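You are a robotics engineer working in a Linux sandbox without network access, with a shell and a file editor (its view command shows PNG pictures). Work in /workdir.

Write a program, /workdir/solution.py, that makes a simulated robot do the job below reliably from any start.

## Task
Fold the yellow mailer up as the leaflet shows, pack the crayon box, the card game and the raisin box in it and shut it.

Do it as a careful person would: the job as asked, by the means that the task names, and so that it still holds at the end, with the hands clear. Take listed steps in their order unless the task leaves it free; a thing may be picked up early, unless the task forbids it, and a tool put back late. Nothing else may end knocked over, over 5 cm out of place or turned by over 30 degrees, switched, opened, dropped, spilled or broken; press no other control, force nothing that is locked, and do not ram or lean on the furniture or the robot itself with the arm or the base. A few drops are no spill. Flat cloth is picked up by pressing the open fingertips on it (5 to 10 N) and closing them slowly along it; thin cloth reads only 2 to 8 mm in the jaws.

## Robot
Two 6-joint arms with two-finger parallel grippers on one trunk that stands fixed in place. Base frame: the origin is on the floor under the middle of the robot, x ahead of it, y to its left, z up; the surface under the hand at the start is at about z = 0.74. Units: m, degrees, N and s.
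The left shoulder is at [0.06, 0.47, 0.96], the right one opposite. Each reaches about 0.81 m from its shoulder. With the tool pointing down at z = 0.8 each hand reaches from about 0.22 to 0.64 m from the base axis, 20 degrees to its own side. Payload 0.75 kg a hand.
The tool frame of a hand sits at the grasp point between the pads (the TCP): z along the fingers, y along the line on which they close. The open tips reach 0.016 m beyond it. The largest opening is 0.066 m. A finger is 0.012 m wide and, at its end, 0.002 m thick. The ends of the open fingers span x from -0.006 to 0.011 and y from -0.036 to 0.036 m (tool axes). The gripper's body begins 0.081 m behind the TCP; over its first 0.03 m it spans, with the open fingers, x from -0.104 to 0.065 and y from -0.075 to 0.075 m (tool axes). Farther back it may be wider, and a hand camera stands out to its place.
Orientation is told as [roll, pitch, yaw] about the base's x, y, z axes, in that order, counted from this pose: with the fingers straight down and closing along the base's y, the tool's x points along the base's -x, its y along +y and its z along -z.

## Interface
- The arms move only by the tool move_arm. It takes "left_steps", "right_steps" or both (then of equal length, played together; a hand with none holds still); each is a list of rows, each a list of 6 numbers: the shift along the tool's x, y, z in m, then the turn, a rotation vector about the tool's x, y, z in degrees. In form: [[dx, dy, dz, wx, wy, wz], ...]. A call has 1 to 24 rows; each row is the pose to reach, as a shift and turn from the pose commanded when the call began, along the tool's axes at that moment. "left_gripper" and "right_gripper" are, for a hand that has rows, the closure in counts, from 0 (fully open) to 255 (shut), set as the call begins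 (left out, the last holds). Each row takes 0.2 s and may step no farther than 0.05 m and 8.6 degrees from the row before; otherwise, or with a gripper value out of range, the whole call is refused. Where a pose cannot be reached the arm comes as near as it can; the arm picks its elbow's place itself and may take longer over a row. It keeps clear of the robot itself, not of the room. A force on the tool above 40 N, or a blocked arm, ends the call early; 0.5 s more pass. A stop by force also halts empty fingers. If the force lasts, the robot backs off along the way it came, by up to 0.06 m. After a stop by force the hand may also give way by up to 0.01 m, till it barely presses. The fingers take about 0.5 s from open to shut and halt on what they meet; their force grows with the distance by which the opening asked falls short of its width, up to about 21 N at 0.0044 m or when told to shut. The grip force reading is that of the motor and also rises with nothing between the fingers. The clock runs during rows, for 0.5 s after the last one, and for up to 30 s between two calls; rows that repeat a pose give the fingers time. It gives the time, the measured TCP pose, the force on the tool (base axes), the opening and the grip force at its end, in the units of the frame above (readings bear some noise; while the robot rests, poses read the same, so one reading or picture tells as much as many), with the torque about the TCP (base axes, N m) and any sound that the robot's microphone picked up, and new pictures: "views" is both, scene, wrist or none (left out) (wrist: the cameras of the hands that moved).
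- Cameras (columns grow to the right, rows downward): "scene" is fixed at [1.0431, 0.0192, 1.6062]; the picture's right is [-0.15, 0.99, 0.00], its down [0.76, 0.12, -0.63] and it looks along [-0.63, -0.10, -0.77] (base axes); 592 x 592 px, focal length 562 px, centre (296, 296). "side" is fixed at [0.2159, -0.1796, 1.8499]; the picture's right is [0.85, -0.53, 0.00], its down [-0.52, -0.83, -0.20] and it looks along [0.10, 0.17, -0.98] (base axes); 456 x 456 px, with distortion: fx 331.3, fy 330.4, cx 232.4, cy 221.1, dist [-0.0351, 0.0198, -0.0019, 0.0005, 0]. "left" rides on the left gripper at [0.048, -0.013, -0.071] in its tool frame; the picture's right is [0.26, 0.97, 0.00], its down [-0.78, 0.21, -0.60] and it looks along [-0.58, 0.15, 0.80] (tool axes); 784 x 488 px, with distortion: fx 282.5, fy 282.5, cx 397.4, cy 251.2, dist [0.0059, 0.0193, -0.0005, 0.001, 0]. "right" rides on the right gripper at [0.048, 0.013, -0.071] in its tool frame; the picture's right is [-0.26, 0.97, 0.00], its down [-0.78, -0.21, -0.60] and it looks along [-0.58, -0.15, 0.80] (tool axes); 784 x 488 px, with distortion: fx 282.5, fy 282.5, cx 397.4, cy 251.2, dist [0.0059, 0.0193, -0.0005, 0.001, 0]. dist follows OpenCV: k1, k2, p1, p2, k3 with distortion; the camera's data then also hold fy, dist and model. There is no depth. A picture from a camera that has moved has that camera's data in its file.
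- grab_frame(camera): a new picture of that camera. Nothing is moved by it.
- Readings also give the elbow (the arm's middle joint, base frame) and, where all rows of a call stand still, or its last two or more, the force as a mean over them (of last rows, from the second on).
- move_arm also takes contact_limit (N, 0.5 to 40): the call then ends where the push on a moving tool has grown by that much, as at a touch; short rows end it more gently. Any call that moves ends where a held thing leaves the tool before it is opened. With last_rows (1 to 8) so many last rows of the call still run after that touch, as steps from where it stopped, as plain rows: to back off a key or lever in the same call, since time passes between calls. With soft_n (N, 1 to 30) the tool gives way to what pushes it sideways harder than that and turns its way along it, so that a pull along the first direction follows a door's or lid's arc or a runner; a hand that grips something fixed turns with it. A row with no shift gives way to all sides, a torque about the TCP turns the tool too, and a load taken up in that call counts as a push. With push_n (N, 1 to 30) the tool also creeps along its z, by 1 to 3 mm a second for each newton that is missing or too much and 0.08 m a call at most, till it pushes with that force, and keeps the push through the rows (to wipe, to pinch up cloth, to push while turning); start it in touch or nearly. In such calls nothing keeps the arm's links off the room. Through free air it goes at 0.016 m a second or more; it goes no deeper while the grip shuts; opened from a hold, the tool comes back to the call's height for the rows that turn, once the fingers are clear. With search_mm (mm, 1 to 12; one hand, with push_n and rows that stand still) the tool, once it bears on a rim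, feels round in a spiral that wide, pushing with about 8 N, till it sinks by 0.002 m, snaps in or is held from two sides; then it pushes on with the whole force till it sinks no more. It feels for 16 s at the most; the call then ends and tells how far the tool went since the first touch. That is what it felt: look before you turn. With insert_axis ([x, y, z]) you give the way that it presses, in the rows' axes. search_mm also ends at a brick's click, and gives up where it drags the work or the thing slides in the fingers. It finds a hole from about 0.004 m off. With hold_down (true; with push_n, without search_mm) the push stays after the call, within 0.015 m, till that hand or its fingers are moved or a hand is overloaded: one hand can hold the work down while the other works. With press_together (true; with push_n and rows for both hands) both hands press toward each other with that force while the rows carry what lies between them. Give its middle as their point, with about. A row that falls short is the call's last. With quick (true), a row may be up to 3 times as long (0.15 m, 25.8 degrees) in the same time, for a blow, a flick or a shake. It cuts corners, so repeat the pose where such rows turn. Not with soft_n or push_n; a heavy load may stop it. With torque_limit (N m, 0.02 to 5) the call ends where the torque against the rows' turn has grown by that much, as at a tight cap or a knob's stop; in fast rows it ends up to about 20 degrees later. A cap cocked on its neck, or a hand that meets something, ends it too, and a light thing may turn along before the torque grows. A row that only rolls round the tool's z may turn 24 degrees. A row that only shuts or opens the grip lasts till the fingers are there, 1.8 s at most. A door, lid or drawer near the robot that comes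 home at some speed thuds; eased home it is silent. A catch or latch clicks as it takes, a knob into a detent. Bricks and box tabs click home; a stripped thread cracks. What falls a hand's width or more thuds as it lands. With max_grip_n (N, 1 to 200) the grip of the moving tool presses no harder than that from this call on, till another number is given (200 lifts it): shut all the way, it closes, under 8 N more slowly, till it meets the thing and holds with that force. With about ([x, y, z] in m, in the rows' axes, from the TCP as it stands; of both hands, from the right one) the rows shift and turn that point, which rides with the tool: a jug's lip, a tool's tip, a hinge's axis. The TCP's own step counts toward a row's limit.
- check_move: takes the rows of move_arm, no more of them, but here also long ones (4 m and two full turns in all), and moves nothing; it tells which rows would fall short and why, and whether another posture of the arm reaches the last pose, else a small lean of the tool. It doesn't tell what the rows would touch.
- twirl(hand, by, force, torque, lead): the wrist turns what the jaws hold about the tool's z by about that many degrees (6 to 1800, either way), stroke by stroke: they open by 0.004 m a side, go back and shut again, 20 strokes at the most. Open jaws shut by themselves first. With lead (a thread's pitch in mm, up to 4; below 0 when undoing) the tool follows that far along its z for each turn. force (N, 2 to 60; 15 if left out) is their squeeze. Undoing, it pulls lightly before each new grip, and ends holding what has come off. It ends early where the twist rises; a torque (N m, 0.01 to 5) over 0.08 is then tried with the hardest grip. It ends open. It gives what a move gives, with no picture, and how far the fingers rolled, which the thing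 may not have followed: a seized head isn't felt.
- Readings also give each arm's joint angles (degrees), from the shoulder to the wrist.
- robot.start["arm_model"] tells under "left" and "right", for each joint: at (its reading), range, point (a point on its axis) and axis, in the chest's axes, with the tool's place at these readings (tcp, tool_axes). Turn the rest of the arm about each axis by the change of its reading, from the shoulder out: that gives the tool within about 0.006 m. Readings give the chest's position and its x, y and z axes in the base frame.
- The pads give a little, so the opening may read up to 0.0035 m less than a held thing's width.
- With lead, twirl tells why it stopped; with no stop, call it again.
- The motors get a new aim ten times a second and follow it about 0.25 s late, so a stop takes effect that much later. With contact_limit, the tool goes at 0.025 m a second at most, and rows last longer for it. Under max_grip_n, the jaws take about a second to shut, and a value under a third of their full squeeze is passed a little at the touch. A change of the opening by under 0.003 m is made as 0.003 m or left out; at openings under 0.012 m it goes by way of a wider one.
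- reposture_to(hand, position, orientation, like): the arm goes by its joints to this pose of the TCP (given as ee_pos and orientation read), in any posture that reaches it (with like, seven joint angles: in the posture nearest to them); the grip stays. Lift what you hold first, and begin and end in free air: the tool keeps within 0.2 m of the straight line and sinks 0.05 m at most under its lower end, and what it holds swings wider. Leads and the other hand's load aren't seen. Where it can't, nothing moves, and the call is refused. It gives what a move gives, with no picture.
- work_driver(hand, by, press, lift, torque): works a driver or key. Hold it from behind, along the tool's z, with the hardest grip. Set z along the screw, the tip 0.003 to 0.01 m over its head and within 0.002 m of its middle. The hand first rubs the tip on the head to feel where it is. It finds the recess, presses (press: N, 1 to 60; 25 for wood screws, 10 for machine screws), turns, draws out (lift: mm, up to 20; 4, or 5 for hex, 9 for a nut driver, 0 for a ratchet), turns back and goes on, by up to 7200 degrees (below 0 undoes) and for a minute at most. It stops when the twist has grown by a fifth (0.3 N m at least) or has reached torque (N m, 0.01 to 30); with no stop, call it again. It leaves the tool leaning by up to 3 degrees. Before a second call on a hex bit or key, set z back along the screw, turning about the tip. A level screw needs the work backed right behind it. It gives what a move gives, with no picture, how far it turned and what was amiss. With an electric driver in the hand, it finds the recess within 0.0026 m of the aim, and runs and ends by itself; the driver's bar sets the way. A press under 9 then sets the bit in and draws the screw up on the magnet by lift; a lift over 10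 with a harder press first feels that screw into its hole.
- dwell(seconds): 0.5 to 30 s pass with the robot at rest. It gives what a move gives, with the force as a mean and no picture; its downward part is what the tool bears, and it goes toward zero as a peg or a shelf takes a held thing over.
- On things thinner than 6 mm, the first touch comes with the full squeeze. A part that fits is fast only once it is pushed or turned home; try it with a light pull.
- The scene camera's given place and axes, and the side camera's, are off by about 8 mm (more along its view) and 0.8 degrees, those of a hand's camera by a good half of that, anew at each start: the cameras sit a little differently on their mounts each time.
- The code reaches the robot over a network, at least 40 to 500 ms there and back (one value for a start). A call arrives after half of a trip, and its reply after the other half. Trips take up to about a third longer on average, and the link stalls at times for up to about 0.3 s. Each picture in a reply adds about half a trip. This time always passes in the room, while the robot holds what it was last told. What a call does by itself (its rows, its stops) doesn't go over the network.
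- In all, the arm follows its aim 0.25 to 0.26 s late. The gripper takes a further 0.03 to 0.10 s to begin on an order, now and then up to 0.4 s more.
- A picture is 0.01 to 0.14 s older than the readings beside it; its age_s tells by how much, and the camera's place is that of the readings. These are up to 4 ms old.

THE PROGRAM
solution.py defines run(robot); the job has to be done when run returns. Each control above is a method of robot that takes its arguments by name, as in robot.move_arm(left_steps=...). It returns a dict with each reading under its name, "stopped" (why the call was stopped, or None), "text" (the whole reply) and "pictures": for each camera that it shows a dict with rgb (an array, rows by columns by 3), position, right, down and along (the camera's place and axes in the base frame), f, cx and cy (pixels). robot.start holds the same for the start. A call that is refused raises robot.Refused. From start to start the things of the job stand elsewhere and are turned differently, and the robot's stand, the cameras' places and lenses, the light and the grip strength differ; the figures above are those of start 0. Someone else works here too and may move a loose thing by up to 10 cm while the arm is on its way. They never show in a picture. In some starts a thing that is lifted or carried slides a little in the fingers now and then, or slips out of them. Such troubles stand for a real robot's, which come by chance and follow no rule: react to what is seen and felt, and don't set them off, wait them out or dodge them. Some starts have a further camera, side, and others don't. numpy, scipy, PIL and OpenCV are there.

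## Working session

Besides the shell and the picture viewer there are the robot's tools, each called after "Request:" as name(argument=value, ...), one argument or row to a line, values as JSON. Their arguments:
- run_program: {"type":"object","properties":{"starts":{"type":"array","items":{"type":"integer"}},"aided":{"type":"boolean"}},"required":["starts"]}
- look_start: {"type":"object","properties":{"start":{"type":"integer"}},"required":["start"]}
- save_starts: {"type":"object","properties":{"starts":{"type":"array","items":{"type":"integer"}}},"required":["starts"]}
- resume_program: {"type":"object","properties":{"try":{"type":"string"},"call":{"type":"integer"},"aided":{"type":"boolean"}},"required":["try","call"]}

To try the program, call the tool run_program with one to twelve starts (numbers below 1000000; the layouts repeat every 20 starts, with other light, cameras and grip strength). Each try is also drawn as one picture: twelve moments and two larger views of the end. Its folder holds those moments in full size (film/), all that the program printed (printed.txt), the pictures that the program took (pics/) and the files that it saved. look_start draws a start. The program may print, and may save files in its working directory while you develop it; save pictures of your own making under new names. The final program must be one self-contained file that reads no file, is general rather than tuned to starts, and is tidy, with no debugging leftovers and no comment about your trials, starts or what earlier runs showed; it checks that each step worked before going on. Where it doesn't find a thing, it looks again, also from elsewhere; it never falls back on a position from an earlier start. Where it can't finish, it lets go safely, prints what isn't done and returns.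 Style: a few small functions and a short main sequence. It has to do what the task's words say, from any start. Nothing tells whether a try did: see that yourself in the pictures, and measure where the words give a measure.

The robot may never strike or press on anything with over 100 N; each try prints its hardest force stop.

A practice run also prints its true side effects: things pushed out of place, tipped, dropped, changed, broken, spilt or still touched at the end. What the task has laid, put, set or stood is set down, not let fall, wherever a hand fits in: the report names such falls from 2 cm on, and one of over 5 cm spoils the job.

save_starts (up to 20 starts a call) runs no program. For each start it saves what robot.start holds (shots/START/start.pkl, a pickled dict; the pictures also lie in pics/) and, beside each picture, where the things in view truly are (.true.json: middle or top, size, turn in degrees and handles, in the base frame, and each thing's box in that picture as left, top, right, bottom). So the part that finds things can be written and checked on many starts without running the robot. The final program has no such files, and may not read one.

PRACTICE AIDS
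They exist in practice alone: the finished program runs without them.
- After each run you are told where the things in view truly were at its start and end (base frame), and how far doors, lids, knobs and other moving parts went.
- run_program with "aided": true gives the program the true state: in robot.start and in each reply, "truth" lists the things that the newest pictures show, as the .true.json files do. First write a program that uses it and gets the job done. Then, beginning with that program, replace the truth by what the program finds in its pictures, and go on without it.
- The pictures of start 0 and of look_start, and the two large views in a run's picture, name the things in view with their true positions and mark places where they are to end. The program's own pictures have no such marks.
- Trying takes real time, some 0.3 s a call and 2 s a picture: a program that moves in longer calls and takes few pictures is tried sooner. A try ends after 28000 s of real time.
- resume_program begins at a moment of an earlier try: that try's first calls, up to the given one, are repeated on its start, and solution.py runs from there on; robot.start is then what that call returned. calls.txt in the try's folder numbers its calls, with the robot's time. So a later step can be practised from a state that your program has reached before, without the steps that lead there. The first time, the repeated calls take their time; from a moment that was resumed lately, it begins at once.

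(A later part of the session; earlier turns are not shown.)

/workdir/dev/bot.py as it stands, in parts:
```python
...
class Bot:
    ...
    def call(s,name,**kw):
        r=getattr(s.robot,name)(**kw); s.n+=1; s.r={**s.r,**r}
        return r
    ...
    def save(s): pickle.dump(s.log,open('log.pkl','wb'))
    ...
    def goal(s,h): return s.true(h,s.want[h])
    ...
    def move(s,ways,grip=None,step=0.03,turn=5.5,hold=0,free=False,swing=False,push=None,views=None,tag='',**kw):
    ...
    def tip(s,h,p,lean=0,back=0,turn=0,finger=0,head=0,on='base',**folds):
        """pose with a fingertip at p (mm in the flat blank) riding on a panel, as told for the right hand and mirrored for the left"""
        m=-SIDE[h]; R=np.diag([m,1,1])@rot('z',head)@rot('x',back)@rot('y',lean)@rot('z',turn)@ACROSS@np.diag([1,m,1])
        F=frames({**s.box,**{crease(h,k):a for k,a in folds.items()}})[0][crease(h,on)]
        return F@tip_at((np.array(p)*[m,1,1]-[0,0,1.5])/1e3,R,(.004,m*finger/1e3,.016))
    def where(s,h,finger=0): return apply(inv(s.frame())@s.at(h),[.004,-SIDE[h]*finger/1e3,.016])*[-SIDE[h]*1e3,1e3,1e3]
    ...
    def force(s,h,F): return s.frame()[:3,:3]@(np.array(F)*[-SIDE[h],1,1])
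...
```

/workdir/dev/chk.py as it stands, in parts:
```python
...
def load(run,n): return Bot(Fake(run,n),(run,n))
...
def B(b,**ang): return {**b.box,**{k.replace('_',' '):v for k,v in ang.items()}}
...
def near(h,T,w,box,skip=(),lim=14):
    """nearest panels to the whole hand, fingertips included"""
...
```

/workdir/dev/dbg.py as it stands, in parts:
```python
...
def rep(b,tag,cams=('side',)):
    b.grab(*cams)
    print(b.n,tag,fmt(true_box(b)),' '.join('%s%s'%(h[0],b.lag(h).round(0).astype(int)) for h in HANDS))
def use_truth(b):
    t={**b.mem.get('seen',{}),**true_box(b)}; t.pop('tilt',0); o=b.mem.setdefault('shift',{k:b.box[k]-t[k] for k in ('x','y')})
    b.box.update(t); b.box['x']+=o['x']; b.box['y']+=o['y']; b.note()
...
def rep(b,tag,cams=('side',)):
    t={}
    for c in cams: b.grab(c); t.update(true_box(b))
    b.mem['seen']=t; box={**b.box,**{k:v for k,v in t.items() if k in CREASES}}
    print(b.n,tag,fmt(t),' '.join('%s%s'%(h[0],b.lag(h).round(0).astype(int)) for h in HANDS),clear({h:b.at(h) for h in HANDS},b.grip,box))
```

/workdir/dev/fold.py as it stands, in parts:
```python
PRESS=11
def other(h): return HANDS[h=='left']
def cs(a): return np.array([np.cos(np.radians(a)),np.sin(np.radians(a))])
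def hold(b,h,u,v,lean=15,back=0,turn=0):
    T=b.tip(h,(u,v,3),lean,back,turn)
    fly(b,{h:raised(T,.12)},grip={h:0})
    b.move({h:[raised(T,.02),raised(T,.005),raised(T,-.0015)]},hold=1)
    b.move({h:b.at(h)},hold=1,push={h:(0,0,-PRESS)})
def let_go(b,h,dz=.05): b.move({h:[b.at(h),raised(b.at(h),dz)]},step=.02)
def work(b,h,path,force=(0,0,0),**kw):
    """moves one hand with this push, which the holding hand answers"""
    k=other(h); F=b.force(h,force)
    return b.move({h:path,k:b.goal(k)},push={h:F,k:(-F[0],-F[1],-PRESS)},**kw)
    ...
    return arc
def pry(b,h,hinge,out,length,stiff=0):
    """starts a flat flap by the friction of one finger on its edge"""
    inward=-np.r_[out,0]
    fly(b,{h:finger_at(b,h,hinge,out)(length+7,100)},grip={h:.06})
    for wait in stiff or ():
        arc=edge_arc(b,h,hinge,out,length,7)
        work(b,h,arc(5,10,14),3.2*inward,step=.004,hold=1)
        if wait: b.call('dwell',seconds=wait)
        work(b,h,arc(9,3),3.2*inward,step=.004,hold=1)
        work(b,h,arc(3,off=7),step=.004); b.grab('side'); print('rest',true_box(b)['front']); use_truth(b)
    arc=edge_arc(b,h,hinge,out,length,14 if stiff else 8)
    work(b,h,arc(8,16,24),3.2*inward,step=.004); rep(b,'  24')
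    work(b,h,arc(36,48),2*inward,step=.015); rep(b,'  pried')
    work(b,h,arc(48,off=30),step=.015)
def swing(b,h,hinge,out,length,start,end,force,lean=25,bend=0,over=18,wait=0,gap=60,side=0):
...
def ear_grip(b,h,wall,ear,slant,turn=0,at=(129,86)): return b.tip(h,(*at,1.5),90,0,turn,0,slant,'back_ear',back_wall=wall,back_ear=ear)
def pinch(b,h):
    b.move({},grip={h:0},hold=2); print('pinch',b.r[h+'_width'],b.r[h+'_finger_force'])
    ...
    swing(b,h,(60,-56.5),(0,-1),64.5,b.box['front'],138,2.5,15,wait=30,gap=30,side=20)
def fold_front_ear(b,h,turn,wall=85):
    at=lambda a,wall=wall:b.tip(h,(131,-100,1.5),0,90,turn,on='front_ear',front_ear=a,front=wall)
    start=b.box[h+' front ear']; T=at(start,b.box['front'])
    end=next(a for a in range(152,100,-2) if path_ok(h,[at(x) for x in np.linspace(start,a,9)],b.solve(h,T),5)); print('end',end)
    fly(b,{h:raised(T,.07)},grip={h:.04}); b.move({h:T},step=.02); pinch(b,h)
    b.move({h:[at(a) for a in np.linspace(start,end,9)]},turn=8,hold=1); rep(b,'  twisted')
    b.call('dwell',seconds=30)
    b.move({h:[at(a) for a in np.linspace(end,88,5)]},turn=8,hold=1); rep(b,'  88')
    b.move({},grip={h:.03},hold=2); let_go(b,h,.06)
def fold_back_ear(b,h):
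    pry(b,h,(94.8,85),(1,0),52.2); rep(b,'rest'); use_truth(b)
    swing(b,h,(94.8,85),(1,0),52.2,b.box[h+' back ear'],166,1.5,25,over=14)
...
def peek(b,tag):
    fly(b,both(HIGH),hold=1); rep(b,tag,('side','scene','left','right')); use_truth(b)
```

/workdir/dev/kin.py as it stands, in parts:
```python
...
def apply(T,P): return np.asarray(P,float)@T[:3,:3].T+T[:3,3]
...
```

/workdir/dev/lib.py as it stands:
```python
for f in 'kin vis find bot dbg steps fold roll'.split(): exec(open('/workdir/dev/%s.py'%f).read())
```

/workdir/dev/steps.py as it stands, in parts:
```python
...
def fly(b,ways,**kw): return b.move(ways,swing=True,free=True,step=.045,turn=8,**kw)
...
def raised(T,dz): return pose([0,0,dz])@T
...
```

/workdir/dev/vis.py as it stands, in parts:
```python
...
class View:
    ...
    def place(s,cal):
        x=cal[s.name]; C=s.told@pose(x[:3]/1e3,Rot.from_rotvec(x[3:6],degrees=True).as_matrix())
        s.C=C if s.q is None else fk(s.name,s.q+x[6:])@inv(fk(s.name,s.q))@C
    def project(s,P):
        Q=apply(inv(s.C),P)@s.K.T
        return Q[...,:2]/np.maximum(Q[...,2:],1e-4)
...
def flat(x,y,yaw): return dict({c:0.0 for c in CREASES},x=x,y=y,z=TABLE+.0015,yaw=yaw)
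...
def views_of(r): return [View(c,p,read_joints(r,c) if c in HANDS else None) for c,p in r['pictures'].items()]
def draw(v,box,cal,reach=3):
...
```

```bash
cd /workdir; python3 - <<'E'
s=open('dev/fold.py').read()
i=s.index('def fold_front_ear'); j=s.index('def fold_back_ear')
s=s[:i]+'''def fold_front_ear(b,h,end=155):
    at=lambda a,wall=85:b.tip(h,(131,-100,1.5),0,90,90+max(0,-8-a),on='front_ear',front_ear=a,front=wall)
    start=b.box[h+' front ear']; T=at(start,b.box['front'])
    fly(b,{h:raised(T,.07)},grip={h:.04}); b.move({h:T},step=.02); pinch(b,h)
    b.move({h:[at(a) for a in np.linspace(start,end,12)]},turn=8,hold=1); rep(b,'  twisted')
    b.call('dwell',seconds=30)
    b.move({h:[at(a) for a in np.linspace(end,88,5)]},turn=8,hold=1); rep(b,'  88')
    b.move({},grip={h:.03},hold=2); let_go(b,h,.06)
'''+s[j:]
s=s.replace("def pry(b,h,hinge,out,length,stiff=0):","def pry(b,h,hinge,out,length,stiff=0,top=48):").replace("work(b,h,arc(36,48),2*inward,step=.015); rep(b,'  pried')\n    work(b,h,arc(48,off=30),step=.015)","work(b,h,arc(*np.arange(top,30,-12)[::-1]),2*inward,step=.015); rep(b,'  pried')\n    work(b,h,arc(top,off=length*(cs(top/2)[0]-cs(top)[0])+14),step=.015)")
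open('dev/fold.py','w').write(s)
E
cat > dev/e1.py <<'E'
def run(robot):
    b=Bot(robot,('053_start16',196)); h,k='right','left'
    try:
        use_truth(b); fold_front_ear(b,h); rep(b,'ear',('side','scene')); use_truth(b)
        pry(b,h,(166.7,0),(1,0),66,top=78); rep(b,'rest',('side','scene')); use_truth(b)
        let_go(b,h,.12); let_go(b,k,.12); hold(b,h,35,20,22,0,100); fold_front_ear(b,k); rep(b,'ear',('side','scene')); use_truth(b)
        pry(b,k,(166.7,0),(1,0),66,top=78); rep(b,'rest'); let_go(b,h,.12); let_go(b,k,.05); peek(b,'free')
    finally: b.save()
E
dev/mk e1.py
```

```text
(no output)
```

Request:
resume_program(
  try="053_start16",
  call=196,
  aided=true,
)

```text
start 16: the program ran to its end; ended at 495 s after 59 calls; force stops 0; side effects: none; picture: runs/054_start16/film.png
truly, at the start (base frame, m): yellow mailer middle [0.35, 0.145, 0.741], turned 146.0 degrees; crayon box middle [0.357, 0.363, 0.748], turned -25.0 degrees; yellow mailer inside top [0.348, 0.142, 0.743], turned 146.0 degrees; card game middle [0.551, -0.341, 0.749], turned -67.0 degrees; raisin box middle [0.368, -0.368, 0.749], turned 21.0 degrees; yellow mailer front wall middle [0.4, 0.219, 0.741], turned to 0.0 degrees (shut 90.0, open 0.0); yellow mailer left lid wing middle [0.344, -0.064, 0.741], turned to 0.0 degrees (shut 90.0, open 0.0); yellow mailer right front ear middle [0.299, 0.284, 0.741], turned to -0.0 degrees (shut 90.0, open 0.0); yellow mailer right outer wall middle [0.241, 0.218, 0.741], turned to -0.0 degrees (shut 90.0, open 0.0); yellow mailer left front ear middle [0.499, 0.151, 0.741], turned to -0.0 degrees (shut 90.0, open 0.0); yellow mailer back wall middle [0.301, 0.071, 0.741], turned to -0.0 degrees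 (shut 90.0, open 0.0); yellow mailer tuck flap middle [0.206, -0.072, 0.741], turned to -0.0 degrees (shut 90.0, open 0.0); yellow mailer left outer wall middle [0.459, 0.072, 0.741], turned to -0.0 degrees (shut 90.0, open 0.0); yellow mailer right wall top middle [0.211, 0.238, 0.741], turned to -0.0 degrees (shut 90.0, open 0.0); yellow mailer lid middle [0.252, -0.002, 0.741], turned to -0.0 degrees (shut 90.0, open 0.0); yellow mailer right back ear middle [0.202, 0.139, 0.741], turned to 0.0 degrees (shut 90.0, open 0.0)
truly, at the end (base frame, m): yellow mailer middle [0.396, 0.001, 0.741], turned -85.0 degrees; crayon box middle [0.357, 0.363, 0.748], turned -25.0 degrees; yellow mailer inside top [0.4, 0.001, 0.743], turned -85.0 degrees; card game middle [0.551, -0.341, 0.749], turned -67.0 degrees; raisin box middle [0.368, -0.368, 0.749], turned 21.0 degrees; yellow mailer left inner wall middle [0.38, 0.196, 0.76], turned to 34.8 degrees (shut 90.0, open 0.0); yellow mailer right inner wall middle [0.412, -0.196, 0.759], turned to 26.2 degrees (shut 90.0, open 0.0); yellow mailer right front ear middle [0.369, -0.096, 0.775], turned to 90.1 degrees (shut 90.0, open 0.0); yellow mailer left front ear middle [0.354, 0.092, 0.775], turned to 90.4 degrees (shut 90.0, open 0.0); yellow mailer left wall top middle [0.382, 0.167, 0.742], turned to 1.1 degrees (shut 90.0, open 0.0); yellow mailer left back ear middle [0.451, 0.101, 0.781], turned to 89.0 degrees (shut 90.0, open 0.0); yellow mailer right wall top middle [0.41, -0.165, 0.742], turned to 5.2 degrees (shut 90.0, open 0.0); yellow mailer left outer wall middle [0.385, 0.131, 0.742], turned to 0.0 degrees (shut 90.0, open 0.0); yellow mailer right outer wall middle [0.407, -0.13, 0.742], turned to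 0.0 degrees (shut 90.0, open 0.0); yellow mailer right back ear middle [0.467, -0.09, 0.781], turned to 85.5 degrees (shut 90.0, open 0.0); yellow mailer left lid wing middle [0.534, 0.124, 0.82], turned to 0.0 degrees (shut 90.0, open 0.0)
truly, parts that move: yellow mailer front wall turns from 90 (shut) to 0 (open) degrees: 0 at the start, 0 to 159.6 on the way, 84.6 at the end; yellow mailer left lid wing turns from 90 (shut) to 0 (open) degrees: 0 at the start, 0 to 0 on the way, 0 at the end; yellow mailer right front ear turns from 90 (shut) to 0 (open) degrees: -0 at the start, -73.5 to 152.7 on the way, 90.1 at the end; yellow mailer right outer wall turns from 90 (shut) to 0 (open) degrees: -0 at the start, -0 to 8.6 on the way, 0 at the end; yellow mailer left front ear turns from 90 (shut) to 0 (open) degrees: -0 at the start, -73.5 to 151.1 on the way, 90.4 at the end; yellow mailer back wall turns from 90 (shut) to 0 (open) degrees: -0 at the start, -0 to 41.3 on the way, 41 at the end; yellow mailer tuck flap turns from 90 (shut) to 0 (open) degrees: -0 at the start, -0 to -0 on the way, -0 at the end; yellow mailer left outer wall turns from 90 (shut) to 0 (open) degrees: -0 at the start, -0 to 0.1 on the way, 0 at the end
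pinch 0.0017 32.7
202   twisted front=87 back=41 LFE=-42 LBE=89 RFE=152 RBE=86 | 399 4 -87 t0 l[ 5 -1  0] r[1 0 1] hands:18
205   88 front=85 back=41 LFE=-42 LBE=89 RFE=90 RBE=86 | 399 5 -86 t0 l[5 0 0] r[-2 -3  0] 
209 ear front=85 back=41 LFE=-42 LBE=89 RFE=90 RBE=86 | 399 5 -86 t0 l[5 0 0] r[0 1 0] 
215   24 front=85 back=41 LFE=-42 LBE=89 RFE=90 RBE=86 RT=12 RI=12 | 399 5 -87 t0 l[5 0 0] r[ 3  2 -1] 
217   pried front=85 back=41 LFE=-42 LBE=89 RFE=90 RBE=86 RO=9 RT=19 RI=58 | 399 5 -87 t0 l[5 0 0] r[-5 -3 -1] 
220 rest front=85 back=41 LFE=-42 LBE=89 RFE=90 RBE=86 RT=5 RI=26 | 399 5 -87 t0 l[5 0 0] r[-1  1 -2] 
pinch 0.0023 33.4
231   twisted front=85 back=41 LFE=151 LBE=89 RFE=90 RBE=86 RI=26 | 397 4 -85 t0 l[ 1 -2  0] r[ 3 -2 -1] hands:18
234   88 front=85 back=41 LFE=91 LBE=89 RFE=90 RBE=86 | 397 4 -85 t0 l[-3 -6 -1] r[ 3 -2 -1] 
238 ear front=85 back=41 LFE=90 LBE=89 RFE=90 RBE=86 RI=26 | 397 4 -85 t0 l[ 0  0 -1] r[ 3 -2 -1] 
244   24 front=85 back=41 LFE=90 LBE=89 LT=11 LI=11 RFE=90 RBE=86 | 397 3 -85 t0 l[ 1  0 -1] r[ 3 -2  0] 
246   pried front=85 back=41 LFE=90 LBE=89 LT=12 LI=73 RFE=90 RBE=86 | 397 3 -85 t0 l[-4  0  2] r[ 3 -2  0] 
248 rest front=85 back=41 LFE=90 LBE=89 LT=1 LI=35 RFE=90 RBE=86 | 397 3 -85 t0 l[-2  0  0] r[ 3 -2  0] 
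255 free LFE=90 LBE=89 LT=1 LI=35 RFE=90 RBE=86 RT=5 RI=26 | 396 1 -85 t0 l[-1  0 -1] r[ 0  1 -2]
```

```bash
cd /workdir; cat > dev/roll.py <<'E'
def back_crank(b,h): return lambda a,slant=53:ear_grip(b,h,a,88,slant,0,(119,99))
def stand_back(b,h,end=83):
    """turns the back wall nearly upright by its ear"""
    grip=back_crank(b,h); a0=b.box['back']
    fly(b,{h:raised(grip(a0,35),.05)},grip={h:.04})
    b.move({h:grip(a0,50)},step=.015,hold=1); pinch(b,h)
    b.move({h:[grip(a) for a in np.linspace(a0,end,5)[1:]]},step=.01,hold=1,push={h:(0,0,-3)}); rep(b,'stood',('side','scene'))
def press_back(b,h):
    b.move({h:back_crank(b,h)(91)},step=.004,hold=1,push={h:(0,0,-4)})
    b.move({h:b.at(h)},hold=1,push={h:(0,0,-PRESS)}); rep(b,'pressed',('side','scene'))
def snd(r): return [l for l in r['text'].split('\n') if 'ound' in l or 'click' in l]
def wall_pose(b,h): return lambda u,z,lean=32,gap=0:b.tip(h,(u,-18,z),lean,20,180,gap/2)
def pusher(b,h,down):
    def go(way,F,tag,**kw):
        k=other(h); f=b.force(h,F)
        r=b.move({h:way,k:b.goal(k)},push={h:f,k:(-f[0],-f[1],-down)},hold=1,**kw); rep(b,tag+str(snd(r)))
    return go
def raise_side(b,h,down=3):
    at=wall_pose(b,h); go=pusher(b,h,down)
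    fly(b,{h:at(250,60)},grip={h:0})
    go([at(240,13),at(205,13),at(186,16)],(-.7,0,0),'under',step=.012)
    go([at(172,30),at(157,50)],(-1.2,0,.5),'35',step=.008)
    go([at(140,65),at(118,77),at(105,81)],(-1.3,0,0),'85',step=.008)
def roll_side(b,h):
    at=wall_pose(b,h); go=pusher(b,h,PRESS)
    go([at(90,80,32,28)],(-2,0,-.5),'over',grip={h:.028},step=.006)
    go([at(83,76,32,28)],(-2.5,0,-2),'over2',step=.004)
    go([at(80,69,32,28)],(-2,0,-3),'top',step=.004)
    go([at(79,63,32,28)],(-1.5,0,-4),'top2',step=.004)
    go([at(77,55,24,28)],(-.5,0,-3),'24',turn=2)
    go([at(75,46,12,28)],(0,0,-2),'12',turn=2)
    go([at(73,33,0,28)],(0,0,-2),'0',turn=3)
    go([at(90.5,33,0,9)],(0,0,0),'shut',grip={h:0},step=.004)
E
cat > dev/e1.py <<'E'
def run(robot):
    b=Bot(robot,('054_start16',255)); h,k='right','left'
    try:
        b.box['front']=85; stand_back(b,k); use_truth(b); raise_side(b,h); press_back(b,k); use_truth(b); roll_side(b,h)
        r=b.call('dwell',seconds=1); print(r['text'][:1500])
        b.move({},grip={h:.03},hold=3); rep(b,'open',('side','scene',h))
    finally: b.save()
E
dev/mk e1.py
```

```text
(no output)
```

Request:
resume_program(
  try="054_start16",
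  call=255,
  aided=true,
)

```text
start 16: the program ran to its end; ended at 538 s after 38 calls; force stops 0; side effects: parcel left back ear is still touched; parcel right inner is still touched; picture: runs/055_start16/film.png
truly, at the start (base frame, m): yellow mailer middle [0.35, 0.145, 0.741], turned 146.0 degrees; crayon box middle [0.357, 0.363, 0.748], turned -25.0 degrees; yellow mailer inside top [0.348, 0.142, 0.743], turned 146.0 degrees; card game middle [0.551, -0.341, 0.749], turned -67.0 degrees; raisin box middle [0.368, -0.368, 0.749], turned 21.0 degrees; yellow mailer front wall middle [0.4, 0.219, 0.741], turned to 0.0 degrees (shut 90.0, open 0.0); yellow mailer left lid wing middle [0.344, -0.064, 0.741], turned to 0.0 degrees (shut 90.0, open 0.0); yellow mailer right front ear middle [0.299, 0.284, 0.741], turned to -0.0 degrees (shut 90.0, open 0.0); yellow mailer right outer wall middle [0.241, 0.218, 0.741], turned to -0.0 degrees (shut 90.0, open 0.0); yellow mailer left front ear middle [0.499, 0.151, 0.741], turned to -0.0 degrees (shut 90.0, open 0.0); yellow mailer back wall middle [0.301, 0.071, 0.741], turned to -0.0 degrees (shut 90.0, open 0.0); yellow mailer tuck flap middle [0.206, -0.072, 0.741], turned to -0.0 degrees (shut 90.0, open 0.0); yellow mailer left outer wall middle [0.459, 0.072, 0.741], turned to -0.0 degrees (shut 90.0, open 0.0); yellow mailer right wall top middle [0.211, 0.238, 0.741], turned to -0.0 degrees (shut 90.0, open 0.0); yellow mailer lid middle [0.252, -0.002, 0.741], turned to -0.0 degrees (shut 90.0, open 0.0); yellow mailer right back ear middle [0.202, 0.139, 0.741], turned to 0.0 degrees (shut 90.0, open 0.0)
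truly, at the end (base frame, m): yellow mailer middle [0.39, 0.004, 0.743], turned -88.0 degrees; crayon box middle [0.357, 0.363, 0.748], turned -25.0 degrees; yellow mailer inside top [0.394, 0.004, 0.744], turned -88.0 degrees; card game middle [0.551, -0.341, 0.749], turned -67.0 degrees; raisin box middle [0.368, -0.368, 0.749], turned 21.0 degrees; yellow mailer right front ear middle [0.359, -0.092, 0.777], turned to 89.6 degrees (shut 90.0, open 0.0); yellow mailer left back ear middle [0.417, 0.099, 0.772], turned to 94.7 degrees (shut 90.0, open 0.0); yellow mailer right inner wall middle [0.393, -0.079, 0.782], turned to 101.8 degrees (shut 90.0, open 0.0); yellow mailer right outer wall middle [0.394, -0.094, 0.777], turned to 88.9 degrees (shut 90.0, open 0.0); yellow mailer right wall top middle [0.394, -0.091, 0.811], turned to 61.2 degrees (shut 90.0, open 0.0); yellow mailer left front ear middle [0.352, 0.098, 0.775], turned to 90.3 degrees (shut 90.0, open 0.0); yellow mailer left outer wall middle [0.385, 0.135, 0.742], turned to 0.8 degrees (shut 90.0, open 0.0); yellow mailer left lid wing middle [0.441, 0.119, 0.861], turned to 0.0 degrees (shut 90.0, open 0.0); yellow mailer left wall top middle [0.384, 0.171, 0.742], turned to 1.1 degrees (shut 90.0, open 0.0); yellow mailer back wall middle [0.446, 0.007, 0.775], turned to 91.3 degrees (shut 90.0, open 0.0); yellow mailer front wall middle [0.331, 0.002, 0.775], turned to 84.5 degrees (shut 90.0, open 0.0)
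truly, parts that move: yellow mailer front wall turns from 90 (shut) to 0 (open) degrees: 0 at the start, 0 to 95.3 on the way, 84.5 at the end; yellow mailer left lid wing turns from 90 (shut) to 0 (open) degrees: 0 at the start, 0 to 0 on the way, 0 at the end; yellow mailer right front ear turns from 90 (shut) to 0 (open) degrees: -0 at the start, -42 to 152.7 on the way, 89.6 at the end; yellow mailer right outer wall turns from 90 (shut) to 0 (open) degrees: -0 at the start, -0 to 90.5 on the way, 88.9 at the end; yellow mailer left front ear turns from 90 (shut) to 0 (open) degrees: -0 at the start, -42 to 151.1 on the way, 90.3 at the end; yellow mailer back wall turns from 90 (shut) to 0 (open) degrees: -0 at the start, -0 to 91.3 on the way, 91.3 at the end; yellow mailer tuck flap turns from 90 (shut) to 0 (open) degrees: -0 at the start, -0 to -0 on the way, 0 at the end; yellow mailer left outer wall turns from 90 (shut) to 0 (open) degrees: -0 at the start, -0 to 0.8 on the way, 0.8 at the end
pinch 0.0017 33.1
261 stood front=85 back=80 LFE=90 LBE=88 LT=1 LI=35 | 397 -1 -84 t0 l[-1  0  2] r[ 0  1 -2] 
264 under[] back=80 LFE=90 LBE=88 LT=1 LI=35 RFE=90 RO=4 RT=15 RI=52 | 397 0 -85 t0 l[-1  0  2] r[0 0 1] 
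266 35[] back=80 LFE=90 LBE=89 LT=1 RFE=90 RBE=86 RO=32 RT=16 RI=46 | 396 0 -85 t0 l[-1  0  2] r[4 2 2] 
268 85[] LFE=90 LBE=91 LT=1 RFE=90 RBE=87 RO=81 RT=9 RI=30 | 392 2 -88 t0 l[-2  1  2] r[-1 -2  1] 
272 pressed LFE=90 LBE=94 LT=1 RFE=90 RBE=89 RW=-1 RO=81 RT=9 RI=30 | 391 2 -87 t0 l[ 0 -4 -2] r[-2 -3  1] 
274 over[] LFE=90 LBE=95 LO=1 LT=1 RFE=90 RBE=90 RW=-5 RO=89 RT=10 RI=36 | 389 3 -88 t0 l[ 0 -5 -3] r[4 5 2] 
276 over2[] LFE=90 LBE=95 LO=1 LT=1 RFE=90 RBE=90 RW=-5 RO=90 RT=19 RI=48 | 389 3 -88 t0 l[ 0 -5 -3] r[5 5 3] 
278 top[] LFE=90 LBE=95 LO=1 LT=1 RFE=92 RBE=95 RW=-3 RO=90 RT=43 RI=52 | 389 3 -88 t0 l[ 0 -4 -2] r[5 5 5] 
280 top2[] LFE=90 LBE=95 LO=1 LT=1 RFE=92 RBE=94 RW=-2 RO=90 RT=64 RI=53 | 389 3 -88 t0 l[ 0 -4 -2] r[3 4 4] 
282 24[] LFE=90 LBE=94 LO=1 LT=1 RFE=91 RBE=90 RW=-2 RO=90 RT=67 RI=76 | 389 3 -88 t0 l[ 0 -4 -2] r[2 1 2] 
284 12[] LFE=90 LBE=95 LO=1 LT=1 RFE=91 RBE=90 RW=-2 RO=90 RT=68 RI=84 | 389 3 -88 t0 l[ 0 -4 -2] r[ 1 -4 -1] 
286 0[] front=84 LFE=90 LBE=95 LO=1 LT=1 RFE=91 RBE=90 RO=90 RT=69 RI=91 | 389 3 -88 t0 l[ 0 -4 -2] r[ 1 -6 -3] r.fing~RO:4 hands:30
288 shut[] back=91 LFE=90 LBE=95 LO=1 LT=1 RFE=90 RBE=90 RO=90 RT=68 RI=112 | 390 5 -88 t1 l[ 1 -4 -2] r[-3 -4 -2] r.fing~RT:1 r.d405~RW:7
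time_s: 536.0
left_ee_pos: [0.401, 0.0921, 0.7948]
left_orientation: [3.9, 34.7, -172.1]
left_contact_force: [0.4, 2.3, 21.0]
left_mean force: [0.7, 1.84, 21.41]
left_wrist_torque: [0.11, -0.25, -0.15]
left_width: 0.002
left_finger_force: 32.8
left_joint angles: [59.2, 36.4, 0.0, 97.4, -51.4, 39.5, -75.2]
left_elbow: [0.176, 0.2759, 1.166]
right_ee_pos: [0.3705, -0.0941, 0.7881]
right_orientation: [1.5, -18.0, 0.5]
right_contact_force: [5.1, 10.6, -6.5]
right_mean force: [5.44, 10.63, -5.73]
right_wrist_torque: [-0.09, 0.38, -0.26]
right_width: 0.0083
right_finger_force: 32.4
right_joint angles: [56.1, 34.4, 0.0, 96.3, -22.0, 39.7, 71.2]
right_elbow: [0.182, -0.2882, 1.1739]
chest position: [-0.0004, 0.0, 0.9599]
chest axes: [[1.0, 0.0, 0.0003], [0.0, 1.0, 0.0], [-0.0003, 0.0, 1.0]]
293 open front=84 back=91 LFE=90 LBE=95 LO=1 LT=1 RFE=90 RBE=90 RO=89 RT=61 RI=102 | 390 4 -88 t1 l[ 2 -4 -2] r[-3 -3  2] r.d405~RW:6
```

```bash
cd /workdir
cd dev; cat > t.py <<'E'
exec(open('chk.py').read())
b=load('055_start16',278); h='right'
box=B(b,right_outer=90,right_top=80,right_inner=35,back=91)
for bk in (20,10,0):
  for v in (-18,0):
    for u,z,L in ((105,81,32),(90,80,46),(79,62,60),(79,62,70)):
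        print(bk,v,u,z,L,near(h,b.tip(h,(u,v,z),L,bk,180),0,box,('RT','RI','RO','RFE','RBE')))
E
python3 t.py
```

```text
20 -18 105 81 32 [ 43  21 117  64  14 -25] room 126 
20 -18 90 80 46 [ 39  25 119 105  27 -69] room 126 
20 -18 79 62 60 [ 35  35 118 117  46 -85] room 123 
20 -18 79 62 70 [ 32  41 116 116  59 -89] room 127 
20 0 105 81 32 [ 41  23 114  60  16 -22] room 143 
20 0 90 80 46 [ 37  27 116 100  28 -65] room 144 
20 0 79 62 60 [ 33  36 115 113  46 -82] room 141 d405~RW:11
20 0 79 62 70 [ 30  42 112 114  59 -87] room 145 
10 -18 105 81 32 [ 40  23 111  49  26  -7] room 140 
10 -18 90 80 46 [ 36  27 114  85  32 -45] room 139 
10 -18 79 62 60 [ 33  36 115 106  47 -68] room 135 d405~RW:11
10 -18 79 62 70 [ 31  41 114 110  59 -76] room 136 
10 0 105 81 32 [ 39  25 108  47  28  -6] room 157 
10 0 90 80 46 [ 35  29 111  82  33 -41] room 156 
10 0 79 62 60 [ 32  37 111 102  47 -65] room 153 d405~RW:11
10 0 79 62 70 [ 29  42 110 108  59 -73] room 154 
0 -18 105 81 32 [ 37  27 105  45  38   1] room 154 
0 -18 90 80 46 [ 34  29 109  73  40 -27] room 150 d405~RW:12
0 -18 79 62 60 [ 32  37 111  97  50 -52] room 144 d405~RW:10
0 -18 79 62 70 [ 30  42 111 105  60 -62] room 144 
0 0 105 81 32 [ 36  29 101  43  40   2] room 171 
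0 0 90 80 46 [ 33  31 105  70  41 -25] room 167 d405~RW:12
0 0 79 62 60 [ 31  39 107  94  50 -49] room 162 d405~RW:10
0 0 79 62 70 [ 29  43 107 102  60 -59] room 162 
```

```bash
cd /workdir; cat > dev/e1.py <<'E'
def run(robot):
    b=Bot(robot,('055_start16',272)); h,k='right','left'
    try:
        at=wall_pose(b,h); go=pusher(b,h,PRESS); flat=lambda u,z,lean:b.tip(h,(u,-12,z),lean,12,180)
        go([flat(98,81,42),flat(88,79,55)],(-2,0,-.5),'over',step=.006,turn=3)
        go([flat(81,72,60)],(-2,0,-3),'over2',step=.004)
        go([flat(79,64,60)],(-2,0,-5),'iron',step=.003)
        go([flat(79,62,60)],(-2,0,-10),'iron2',step=.003); rep(b,'',('scene',h))
        go([flat(83,72,50),at(85,78,32)],(-1.3,0,-.5),'up',step=.004,turn=3)
        go([at(85,78,32,28)],(-1.3,0,-.5),'open',grip={h:.028},step=.005)
        go([at(79,66,32,28)],(-1,0,-2),'top2',step=.004)
        go([at(77,55,24,28)],(-.5,0,-3),'24',turn=2)
        go([at(75,46,12,28)],(0,0,-2),'12',turn=2)
        go([at(73,33,0,28)],(0,0,-2),'0',turn=3)
        go([at(90.5,33,0,9)],(0,0,0),'shut',grip={h:0},step=.004)
        b.move({},grip={h:.03},hold=3); rep(b,'open',('side','scene',h))
    finally: b.save()
E
dev/mk e1.py
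```

```text
(no output)
```

Request:
resume_program(
  try="055_start16",
  call=272,
  aided=true,
)

```text
start 16: the program crashed; ended at 543 s after 23 calls; force stops 1, the hardest at 48 N; side effects: parcel left back ear is still touched; parcel right inner is still touched; picture: runs/056_start16/film.png
truly, at the start (base frame, m): yellow mailer middle [0.35, 0.145, 0.741], turned 146.0 degrees; crayon box middle [0.357, 0.363, 0.748], turned -25.0 degrees; yellow mailer inside top [0.348, 0.142, 0.743], turned 146.0 degrees; card game middle [0.551, -0.341, 0.749], turned -67.0 degrees; raisin box middle [0.368, -0.368, 0.749], turned 21.0 degrees; yellow mailer front wall middle [0.4, 0.219, 0.741], turned to 0.0 degrees (shut 90.0, open 0.0); yellow mailer left lid wing middle [0.344, -0.064, 0.741], turned to 0.0 degrees (shut 90.0, open 0.0); yellow mailer right front ear middle [0.299, 0.284, 0.741], turned to -0.0 degrees (shut 90.0, open 0.0); yellow mailer right outer wall middle [0.241, 0.218, 0.741], turned to -0.0 degrees (shut 90.0, open 0.0); yellow mailer left front ear middle [0.499, 0.151, 0.741], turned to -0.0 degrees (shut 90.0, open 0.0); yellow mailer back wall middle [0.301, 0.071, 0.741], turned to -0.0 degrees (shut 90.0, open 0.0); yellow mailer tuck flap middle [0.206, -0.072, 0.741], turned to -0.0 degrees (shut 90.0, open 0.0); yellow mailer left outer wall middle [0.459, 0.072, 0.741], turned to -0.0 degrees (shut 90.0, open 0.0); yellow mailer right wall top middle [0.211, 0.238, 0.741], turned to -0.0 degrees (shut 90.0, open 0.0); yellow mailer lid middle [0.252, -0.002, 0.741], turned to -0.0 degrees (shut 90.0, open 0.0); yellow mailer right back ear middle [0.202, 0.139, 0.741], turned to 0.0 degrees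 (shut 90.0, open 0.0)
truly, at the end (base frame, m): yellow mailer middle [0.392, 0.005, 0.741], turned -87.0 degrees; crayon box middle [0.357, 0.363, 0.748], turned -25.0 degrees; yellow mailer inside top [0.396, 0.005, 0.743], turned -87.0 degrees; card game middle [0.551, -0.341, 0.749], turned -67.0 degrees; raisin box middle [0.368, -0.368, 0.749], turned 21.0 degrees; yellow mailer left back ear middle [0.417, 0.1, 0.772], turned to 93.6 degrees (shut 90.0, open 0.0); yellow mailer right wall top middle [0.397, -0.09, 0.806], turned to 97.7 degrees (shut 90.0, open 0.0); yellow mailer right inner wall middle [0.395, -0.069, 0.779], turned to 48.6 degrees (shut 90.0, open 0.0); yellow mailer right front ear middle [0.364, -0.092, 0.774], turned to 89.5 degrees (shut 90.0, open 0.0); yellow mailer right outer wall middle [0.397, -0.094, 0.774], turned to 89.3 degrees (shut 90.0, open 0.0); yellow mailer left front ear middle [0.354, 0.098, 0.774], turned to 90.3 degrees (shut 90.0, open 0.0); yellow mailer left outer wall middle [0.385, 0.136, 0.742], turned to 0.3 degrees (shut 90.0, open 0.0); yellow mailer right back ear middle [0.427, -0.088, 0.772], turned to 89.5 degrees (shut 90.0, open 0.0); yellow mailer left lid wing middle [0.441, 0.119, 0.862], turned to 0.0 degrees (shut 90.0, open 0.0); yellow mailer left wall top middle [0.383, 0.172, 0.742], turned to 1.1 degrees (shut 90.0, open 0.0); yellow mailer right lid wing middle [0.453, -0.103, 0.862], turned to -1.2 degrees (shut 90.0, open 0.0)
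truly, parts that move: yellow mailer front wall turns from 90 (shut) to 0 (open) degrees: 0 at the start, 0 to 87.1 on the way, 87.1 at the end; yellow mailer left lid wing turns from 90 (shut) to 0 (open) degrees: 0 at the start, 0 to 0 on the way, 0 at the end; yellow mailer right front ear turns from 90 (shut) to 0 (open) degrees: -0 at the start, -0 to 97.2 on the way, 89.5 at the end; yellow mailer right outer wall turns from 90 (shut) to 0 (open) degrees: -0 at the start, -0 to 90.9 on the way, 89.3 at the end; yellow mailer left front ear turns from 90 (shut) to 0 (open) degrees: -0 at the start, -0 to 90.4 on the way, 90.3 at the end; yellow mailer back wall turns from 90 (shut) to 0 (open) degrees: -0 at the start, -0 to 79.8 on the way, 79.8 at the end; yellow mailer tuck flap turns from 90 (shut) to 0 (open) degrees: -0 at the start, -0 to -0 on the way, 0 at the end; yellow mailer left outer wall turns from 90 (shut) to 0 (open) degrees: -0 at the start, -0 to 0.5 on the way, 0.3 at the end
274 over[] LFE=90 LBE=96 LT=1 RFE=92 RBE=95 RW=-6 RO=91 RT=16 RI=34 | 389 3 -88 t0 l[ 0 -5 -3] r[4 1 1] 
276 over2[] LFE=90 LBE=96 LT=1 RFE=97 RBE=108 RW=-4 RO=91 RT=37 RI=50 | 389 3 -88 t0 l[ 0 -4 -3] r[3 2 3] 
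278 iron[] LFE=90 LBE=96 LT=1 RFE=95 RBE=102 RW=-3 RO=91 RT=62 RI=40 | 389 3 -88 t0 l[ 0 -4 -2] r[2 2 7] 
280 iron2[] LFE=90 LBE=95 LT=1 RFE=92 RBE=96 RW=-3 RO=90 RT=64 RI=38 | 389 3 -88 t0 l[ 0 -4 -2] r[1 2 9] 
282  LFE=90 LBE=95 LT=1 RFE=92 RBE=93 RW=-3 RO=90 RT=65 RI=38 | 389 3 -88 t0 l[ 0 -4 -2] r[1 2 9] 
284 up[] LFE=90 LBE=95 LT=1 RFE=91 RBE=90 RW=-3 RO=90 RT=48 RI=33 | 389 3 -88 t0 l[ 0 -4 -2] r[-2 -4  0] 
286 open[] LFE=90 LBE=94 LT=1 RFE=91 RBE=89 RW=-1 RO=82 RT=69 RI=36 | 389 3 -88 t0 l[ 0 -4 -2] r[-14  -8   9] 
288 top2[] LFE=90 LBE=94 LT=1 RFE=93 RBE=89 RW=-1 RO=83 RT=72 RI=43 | 390 3 -88 t0 l[ 0 -4 -2] r[-12  -5  17] 
290 24[] LFE=90 LBE=94 LT=1 RFE=96 RBE=89 RW=-1 RO=85 RT=70 RI=49 | 390 3 -88 t0 l[ 1 -4 -3] r[-15  -4  24] 
292 12[] LFE=90 LBE=94 LT=1 RFE=89 RBE=89 RW=-1 RO=87 RT=85 RI=50 | 390 3 -88 t0 l[ 1 -4 -2] r[-17  -2  23] 
294 0[] front=87 LFE=90 LBE=94 LT=1 RFE=89 RBE=90 RO=89 RT=99 RI=49 | 390 3 -88 t0 l[ 1 -4 -2] r[-16  -1  27] hands:22
TEXT 295 stopped in row 2 (right hand): the force on the tool passed its limit at 48 N (the readings are from after the stop); the commanded pose is now the measured one []
Traceback (most recent call last):
  File "solution.py", line 544, in run
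    go([at(90.5,33,0,9)],(0,0,0),'shut',grip={h:0},step=.004)
    ~~^^^^^^^^^^^^^^^^^^^^^^^^^^^^^^^^^^^^^^^^^^^^^^^^^^^^^^^
  File "solution.py", line 512, in go
    r=b.move({h:way,k:b.goal(k)},push={h:f,k:(-f[0],-f[1],-down)},hold=1,**kw); rep(b,tag+str(snd(r)))
  File "solution.py", line 286, in move
    s.note(tag); raise Trouble('a move was stopped: %s'%r['stopped'])
                 ^^^^^^^^^^^^^^^^^^^^^^^^^^^^^^^^^^^^^^^^^^^^^^^^^^^^
<run_path>.Trouble: a move was stopped: stopped in row 2 (right hand): the force on the tool passed its limit at 48 N (the readings are from after the stop); the commanded pose is now the measured one
```

```bash
cd /workdir; ls runs/056_start16/pics | grep png | tr '\n' ' '; python3 - <<'E'
from PIL import Image
import glob
f=[x for x in sorted(glob.glob('/workdir/runs/056_start16/pics/*right.png'))][-1]
a=Image.open(f); a.save('/workdir/v/b.png')
a.crop((270,130,520,330)).resize((1000,800),Image.LANCZOS).save('/workdir/v/c.png')
E
dev/mont 2 1 v/b.png v/c.png
```

```text
318_scene.png 320_side.png 322_side.png 324_side.png 326_side.png 327_scene.png 328_right.png 330_side.png 332_side.png 334_side.png 336_side.png 338_side.png 340_side.png 
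```

View /workdir/v/a.png

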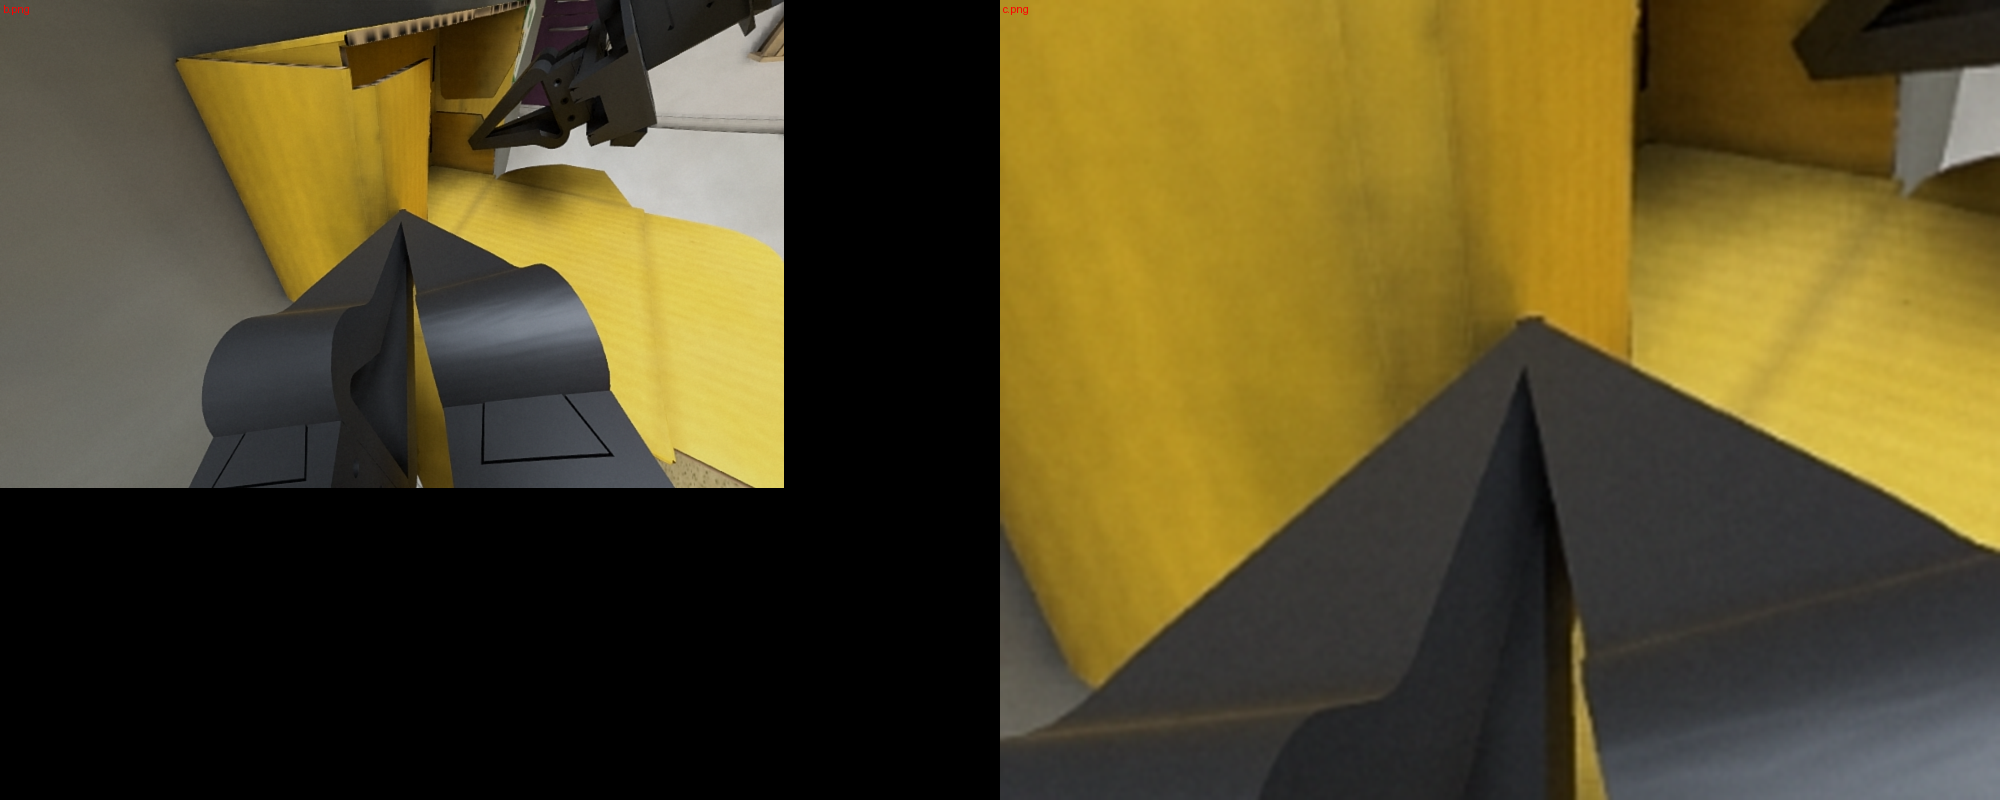

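```bash
cd /workdir/dev; cat > t.py <<'E'
exec(open('chk.py').read())
L=pickle.load(open('/workdir/runs/056_start16/log.pkl','rb'))
b=load('056_start16',282); h='right'
r=[x for x in L if x['n']==282][0]['r']; v=[v for v in views_of(r) if v.name==h][0]; v.place(b.cal)
box=B(b,right_outer=90,right_top=65,right_inner=38,back=91,right_back_ear=93,right_front_ear=92,right_wing=-3,x=b.box['x']-.002,y=b.box['y']+.001)
im=draw(v,box,b.cal); T=b.at(h)
for sx in (-1,1):
  for sy in (-1,1):
    P=np.array([(4+sx*(6+.38*(16-z)),sy*(2+.31*(16-z)),z) for z in (16,-14)])/1e3
    p=v.project(apply(T,P)); cv2.line(im,tuple(p[0].round().astype(int)),tuple(p[1].round().astype(int)),(255,0,255) if sx>0 else (0,255,0),1)
print(b.where(h),{k:round(x,3) for k,x in b.box.items()})
cv2.imwrite('/workdir/v/a.png',cv2.resize(im[:360,150:650,::-1],None,fx=2.4,fy=2.4,interpolation=cv2.INTER_CUBIC))
E
python3 t.py
```

```text
[80.617  -9.5692 70.6806] {'front': 84.6, 'back': 79.5, 'lid': -0.5, 'tuck': 0.0, 'left front ear': 90.4, 'left back ear': 93.5, 'left wing': 0.0, 'left outer': 0.3, 'left top': 1.1, 'left inner': 34.8, 'right front ear': 90.0, 'right back ear': 89.1, 'right wing': -0.8, 'right outer': 81.1, 'right top': 8.6, 'right inner': 29.7, 'x': np.float64(0.39), 'y': np.float64(0.001), 'z': np.float64(0.741), 'yaw': -87.0}
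```

View /workdir/v/a.png

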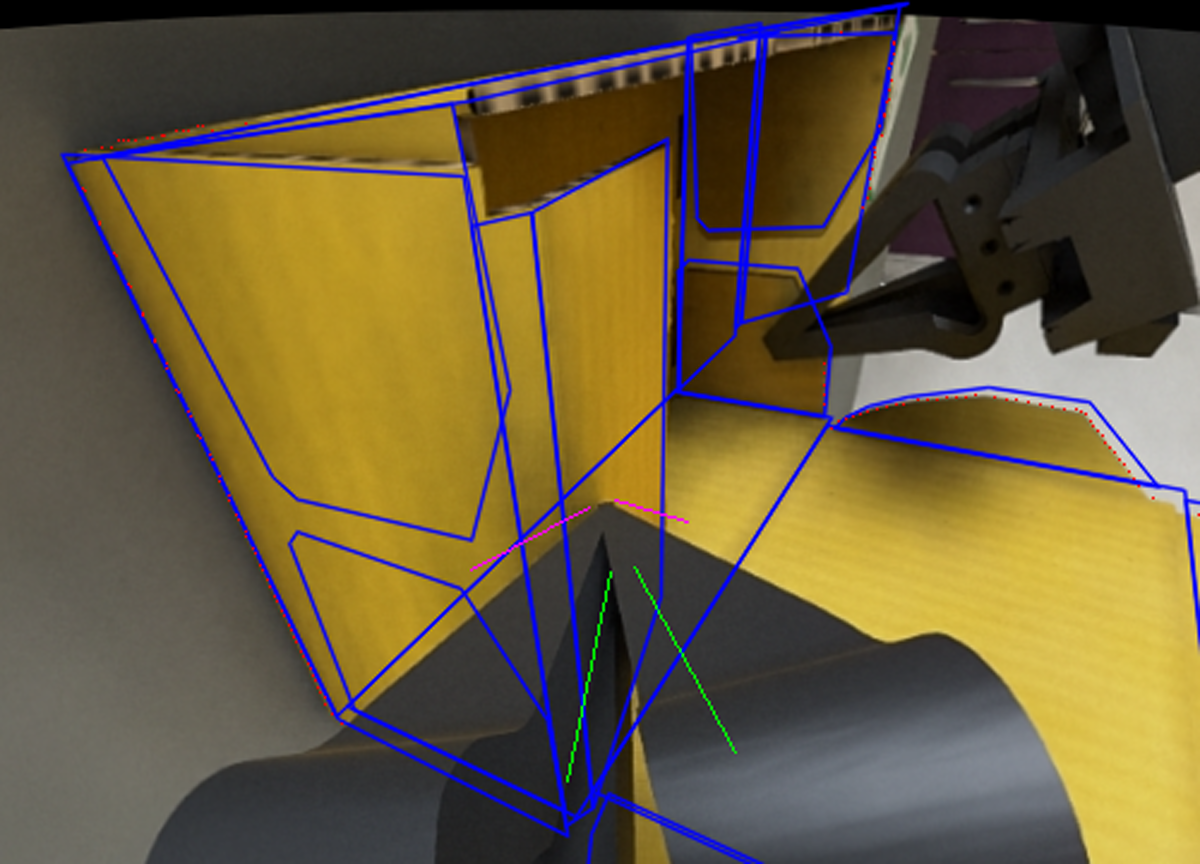

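```bash
cd /workdir
cat > dev/e1.py <<'E'
def run(robot):
    b=Bot(robot,('055_start16',272)); h,k='right','left'
    try:
        at=wall_pose(b,h); go=pusher(b,h,3); T=b.at(k); print(b.where(k))
        b.move({k:raised(T,.003)},hold=1,push={k:(0,0,-3)}); print(b.where(k)); rep(b,'eased',('side','scene',k,h))
        go([at(90,80,32,28)],(-2,0,-.5),'over',grip={h:.028},step=.006)
        go([at(83,75,36,32)],(-2.5,0,-2),'over2',grip={h:.032},step=.004)
        go([at(81,68,40,32)],(-2,0,-3),'top',step=.004)
        go([at(81,62,40,32)],(-1.5,0,-5),'top2',step=.004)
        go([at(80,58,40,32)],(-1.5,0,-6),'top3',step=.004); rep(b,'',('scene',k,h))
        go([at(77,52,24,28)],(-.5,0,-3),'24',turn=2,grip={h:.028})
        go([at(75,44,12,28)],(0,0,-2),'12',turn=2)
        go([at(73,33,0,28)],(0,0,-2),'0',turn=3)
        go([at(90.5,33,0,9)],(0,0,0),'shut',grip={h:0},step=.004)
        b.move({},grip={h:.03},hold=3); rep(b,'open',('side','scene',h))
    finally: b.save()
E
dev/mk e1.py
```

```text
(no output)
```

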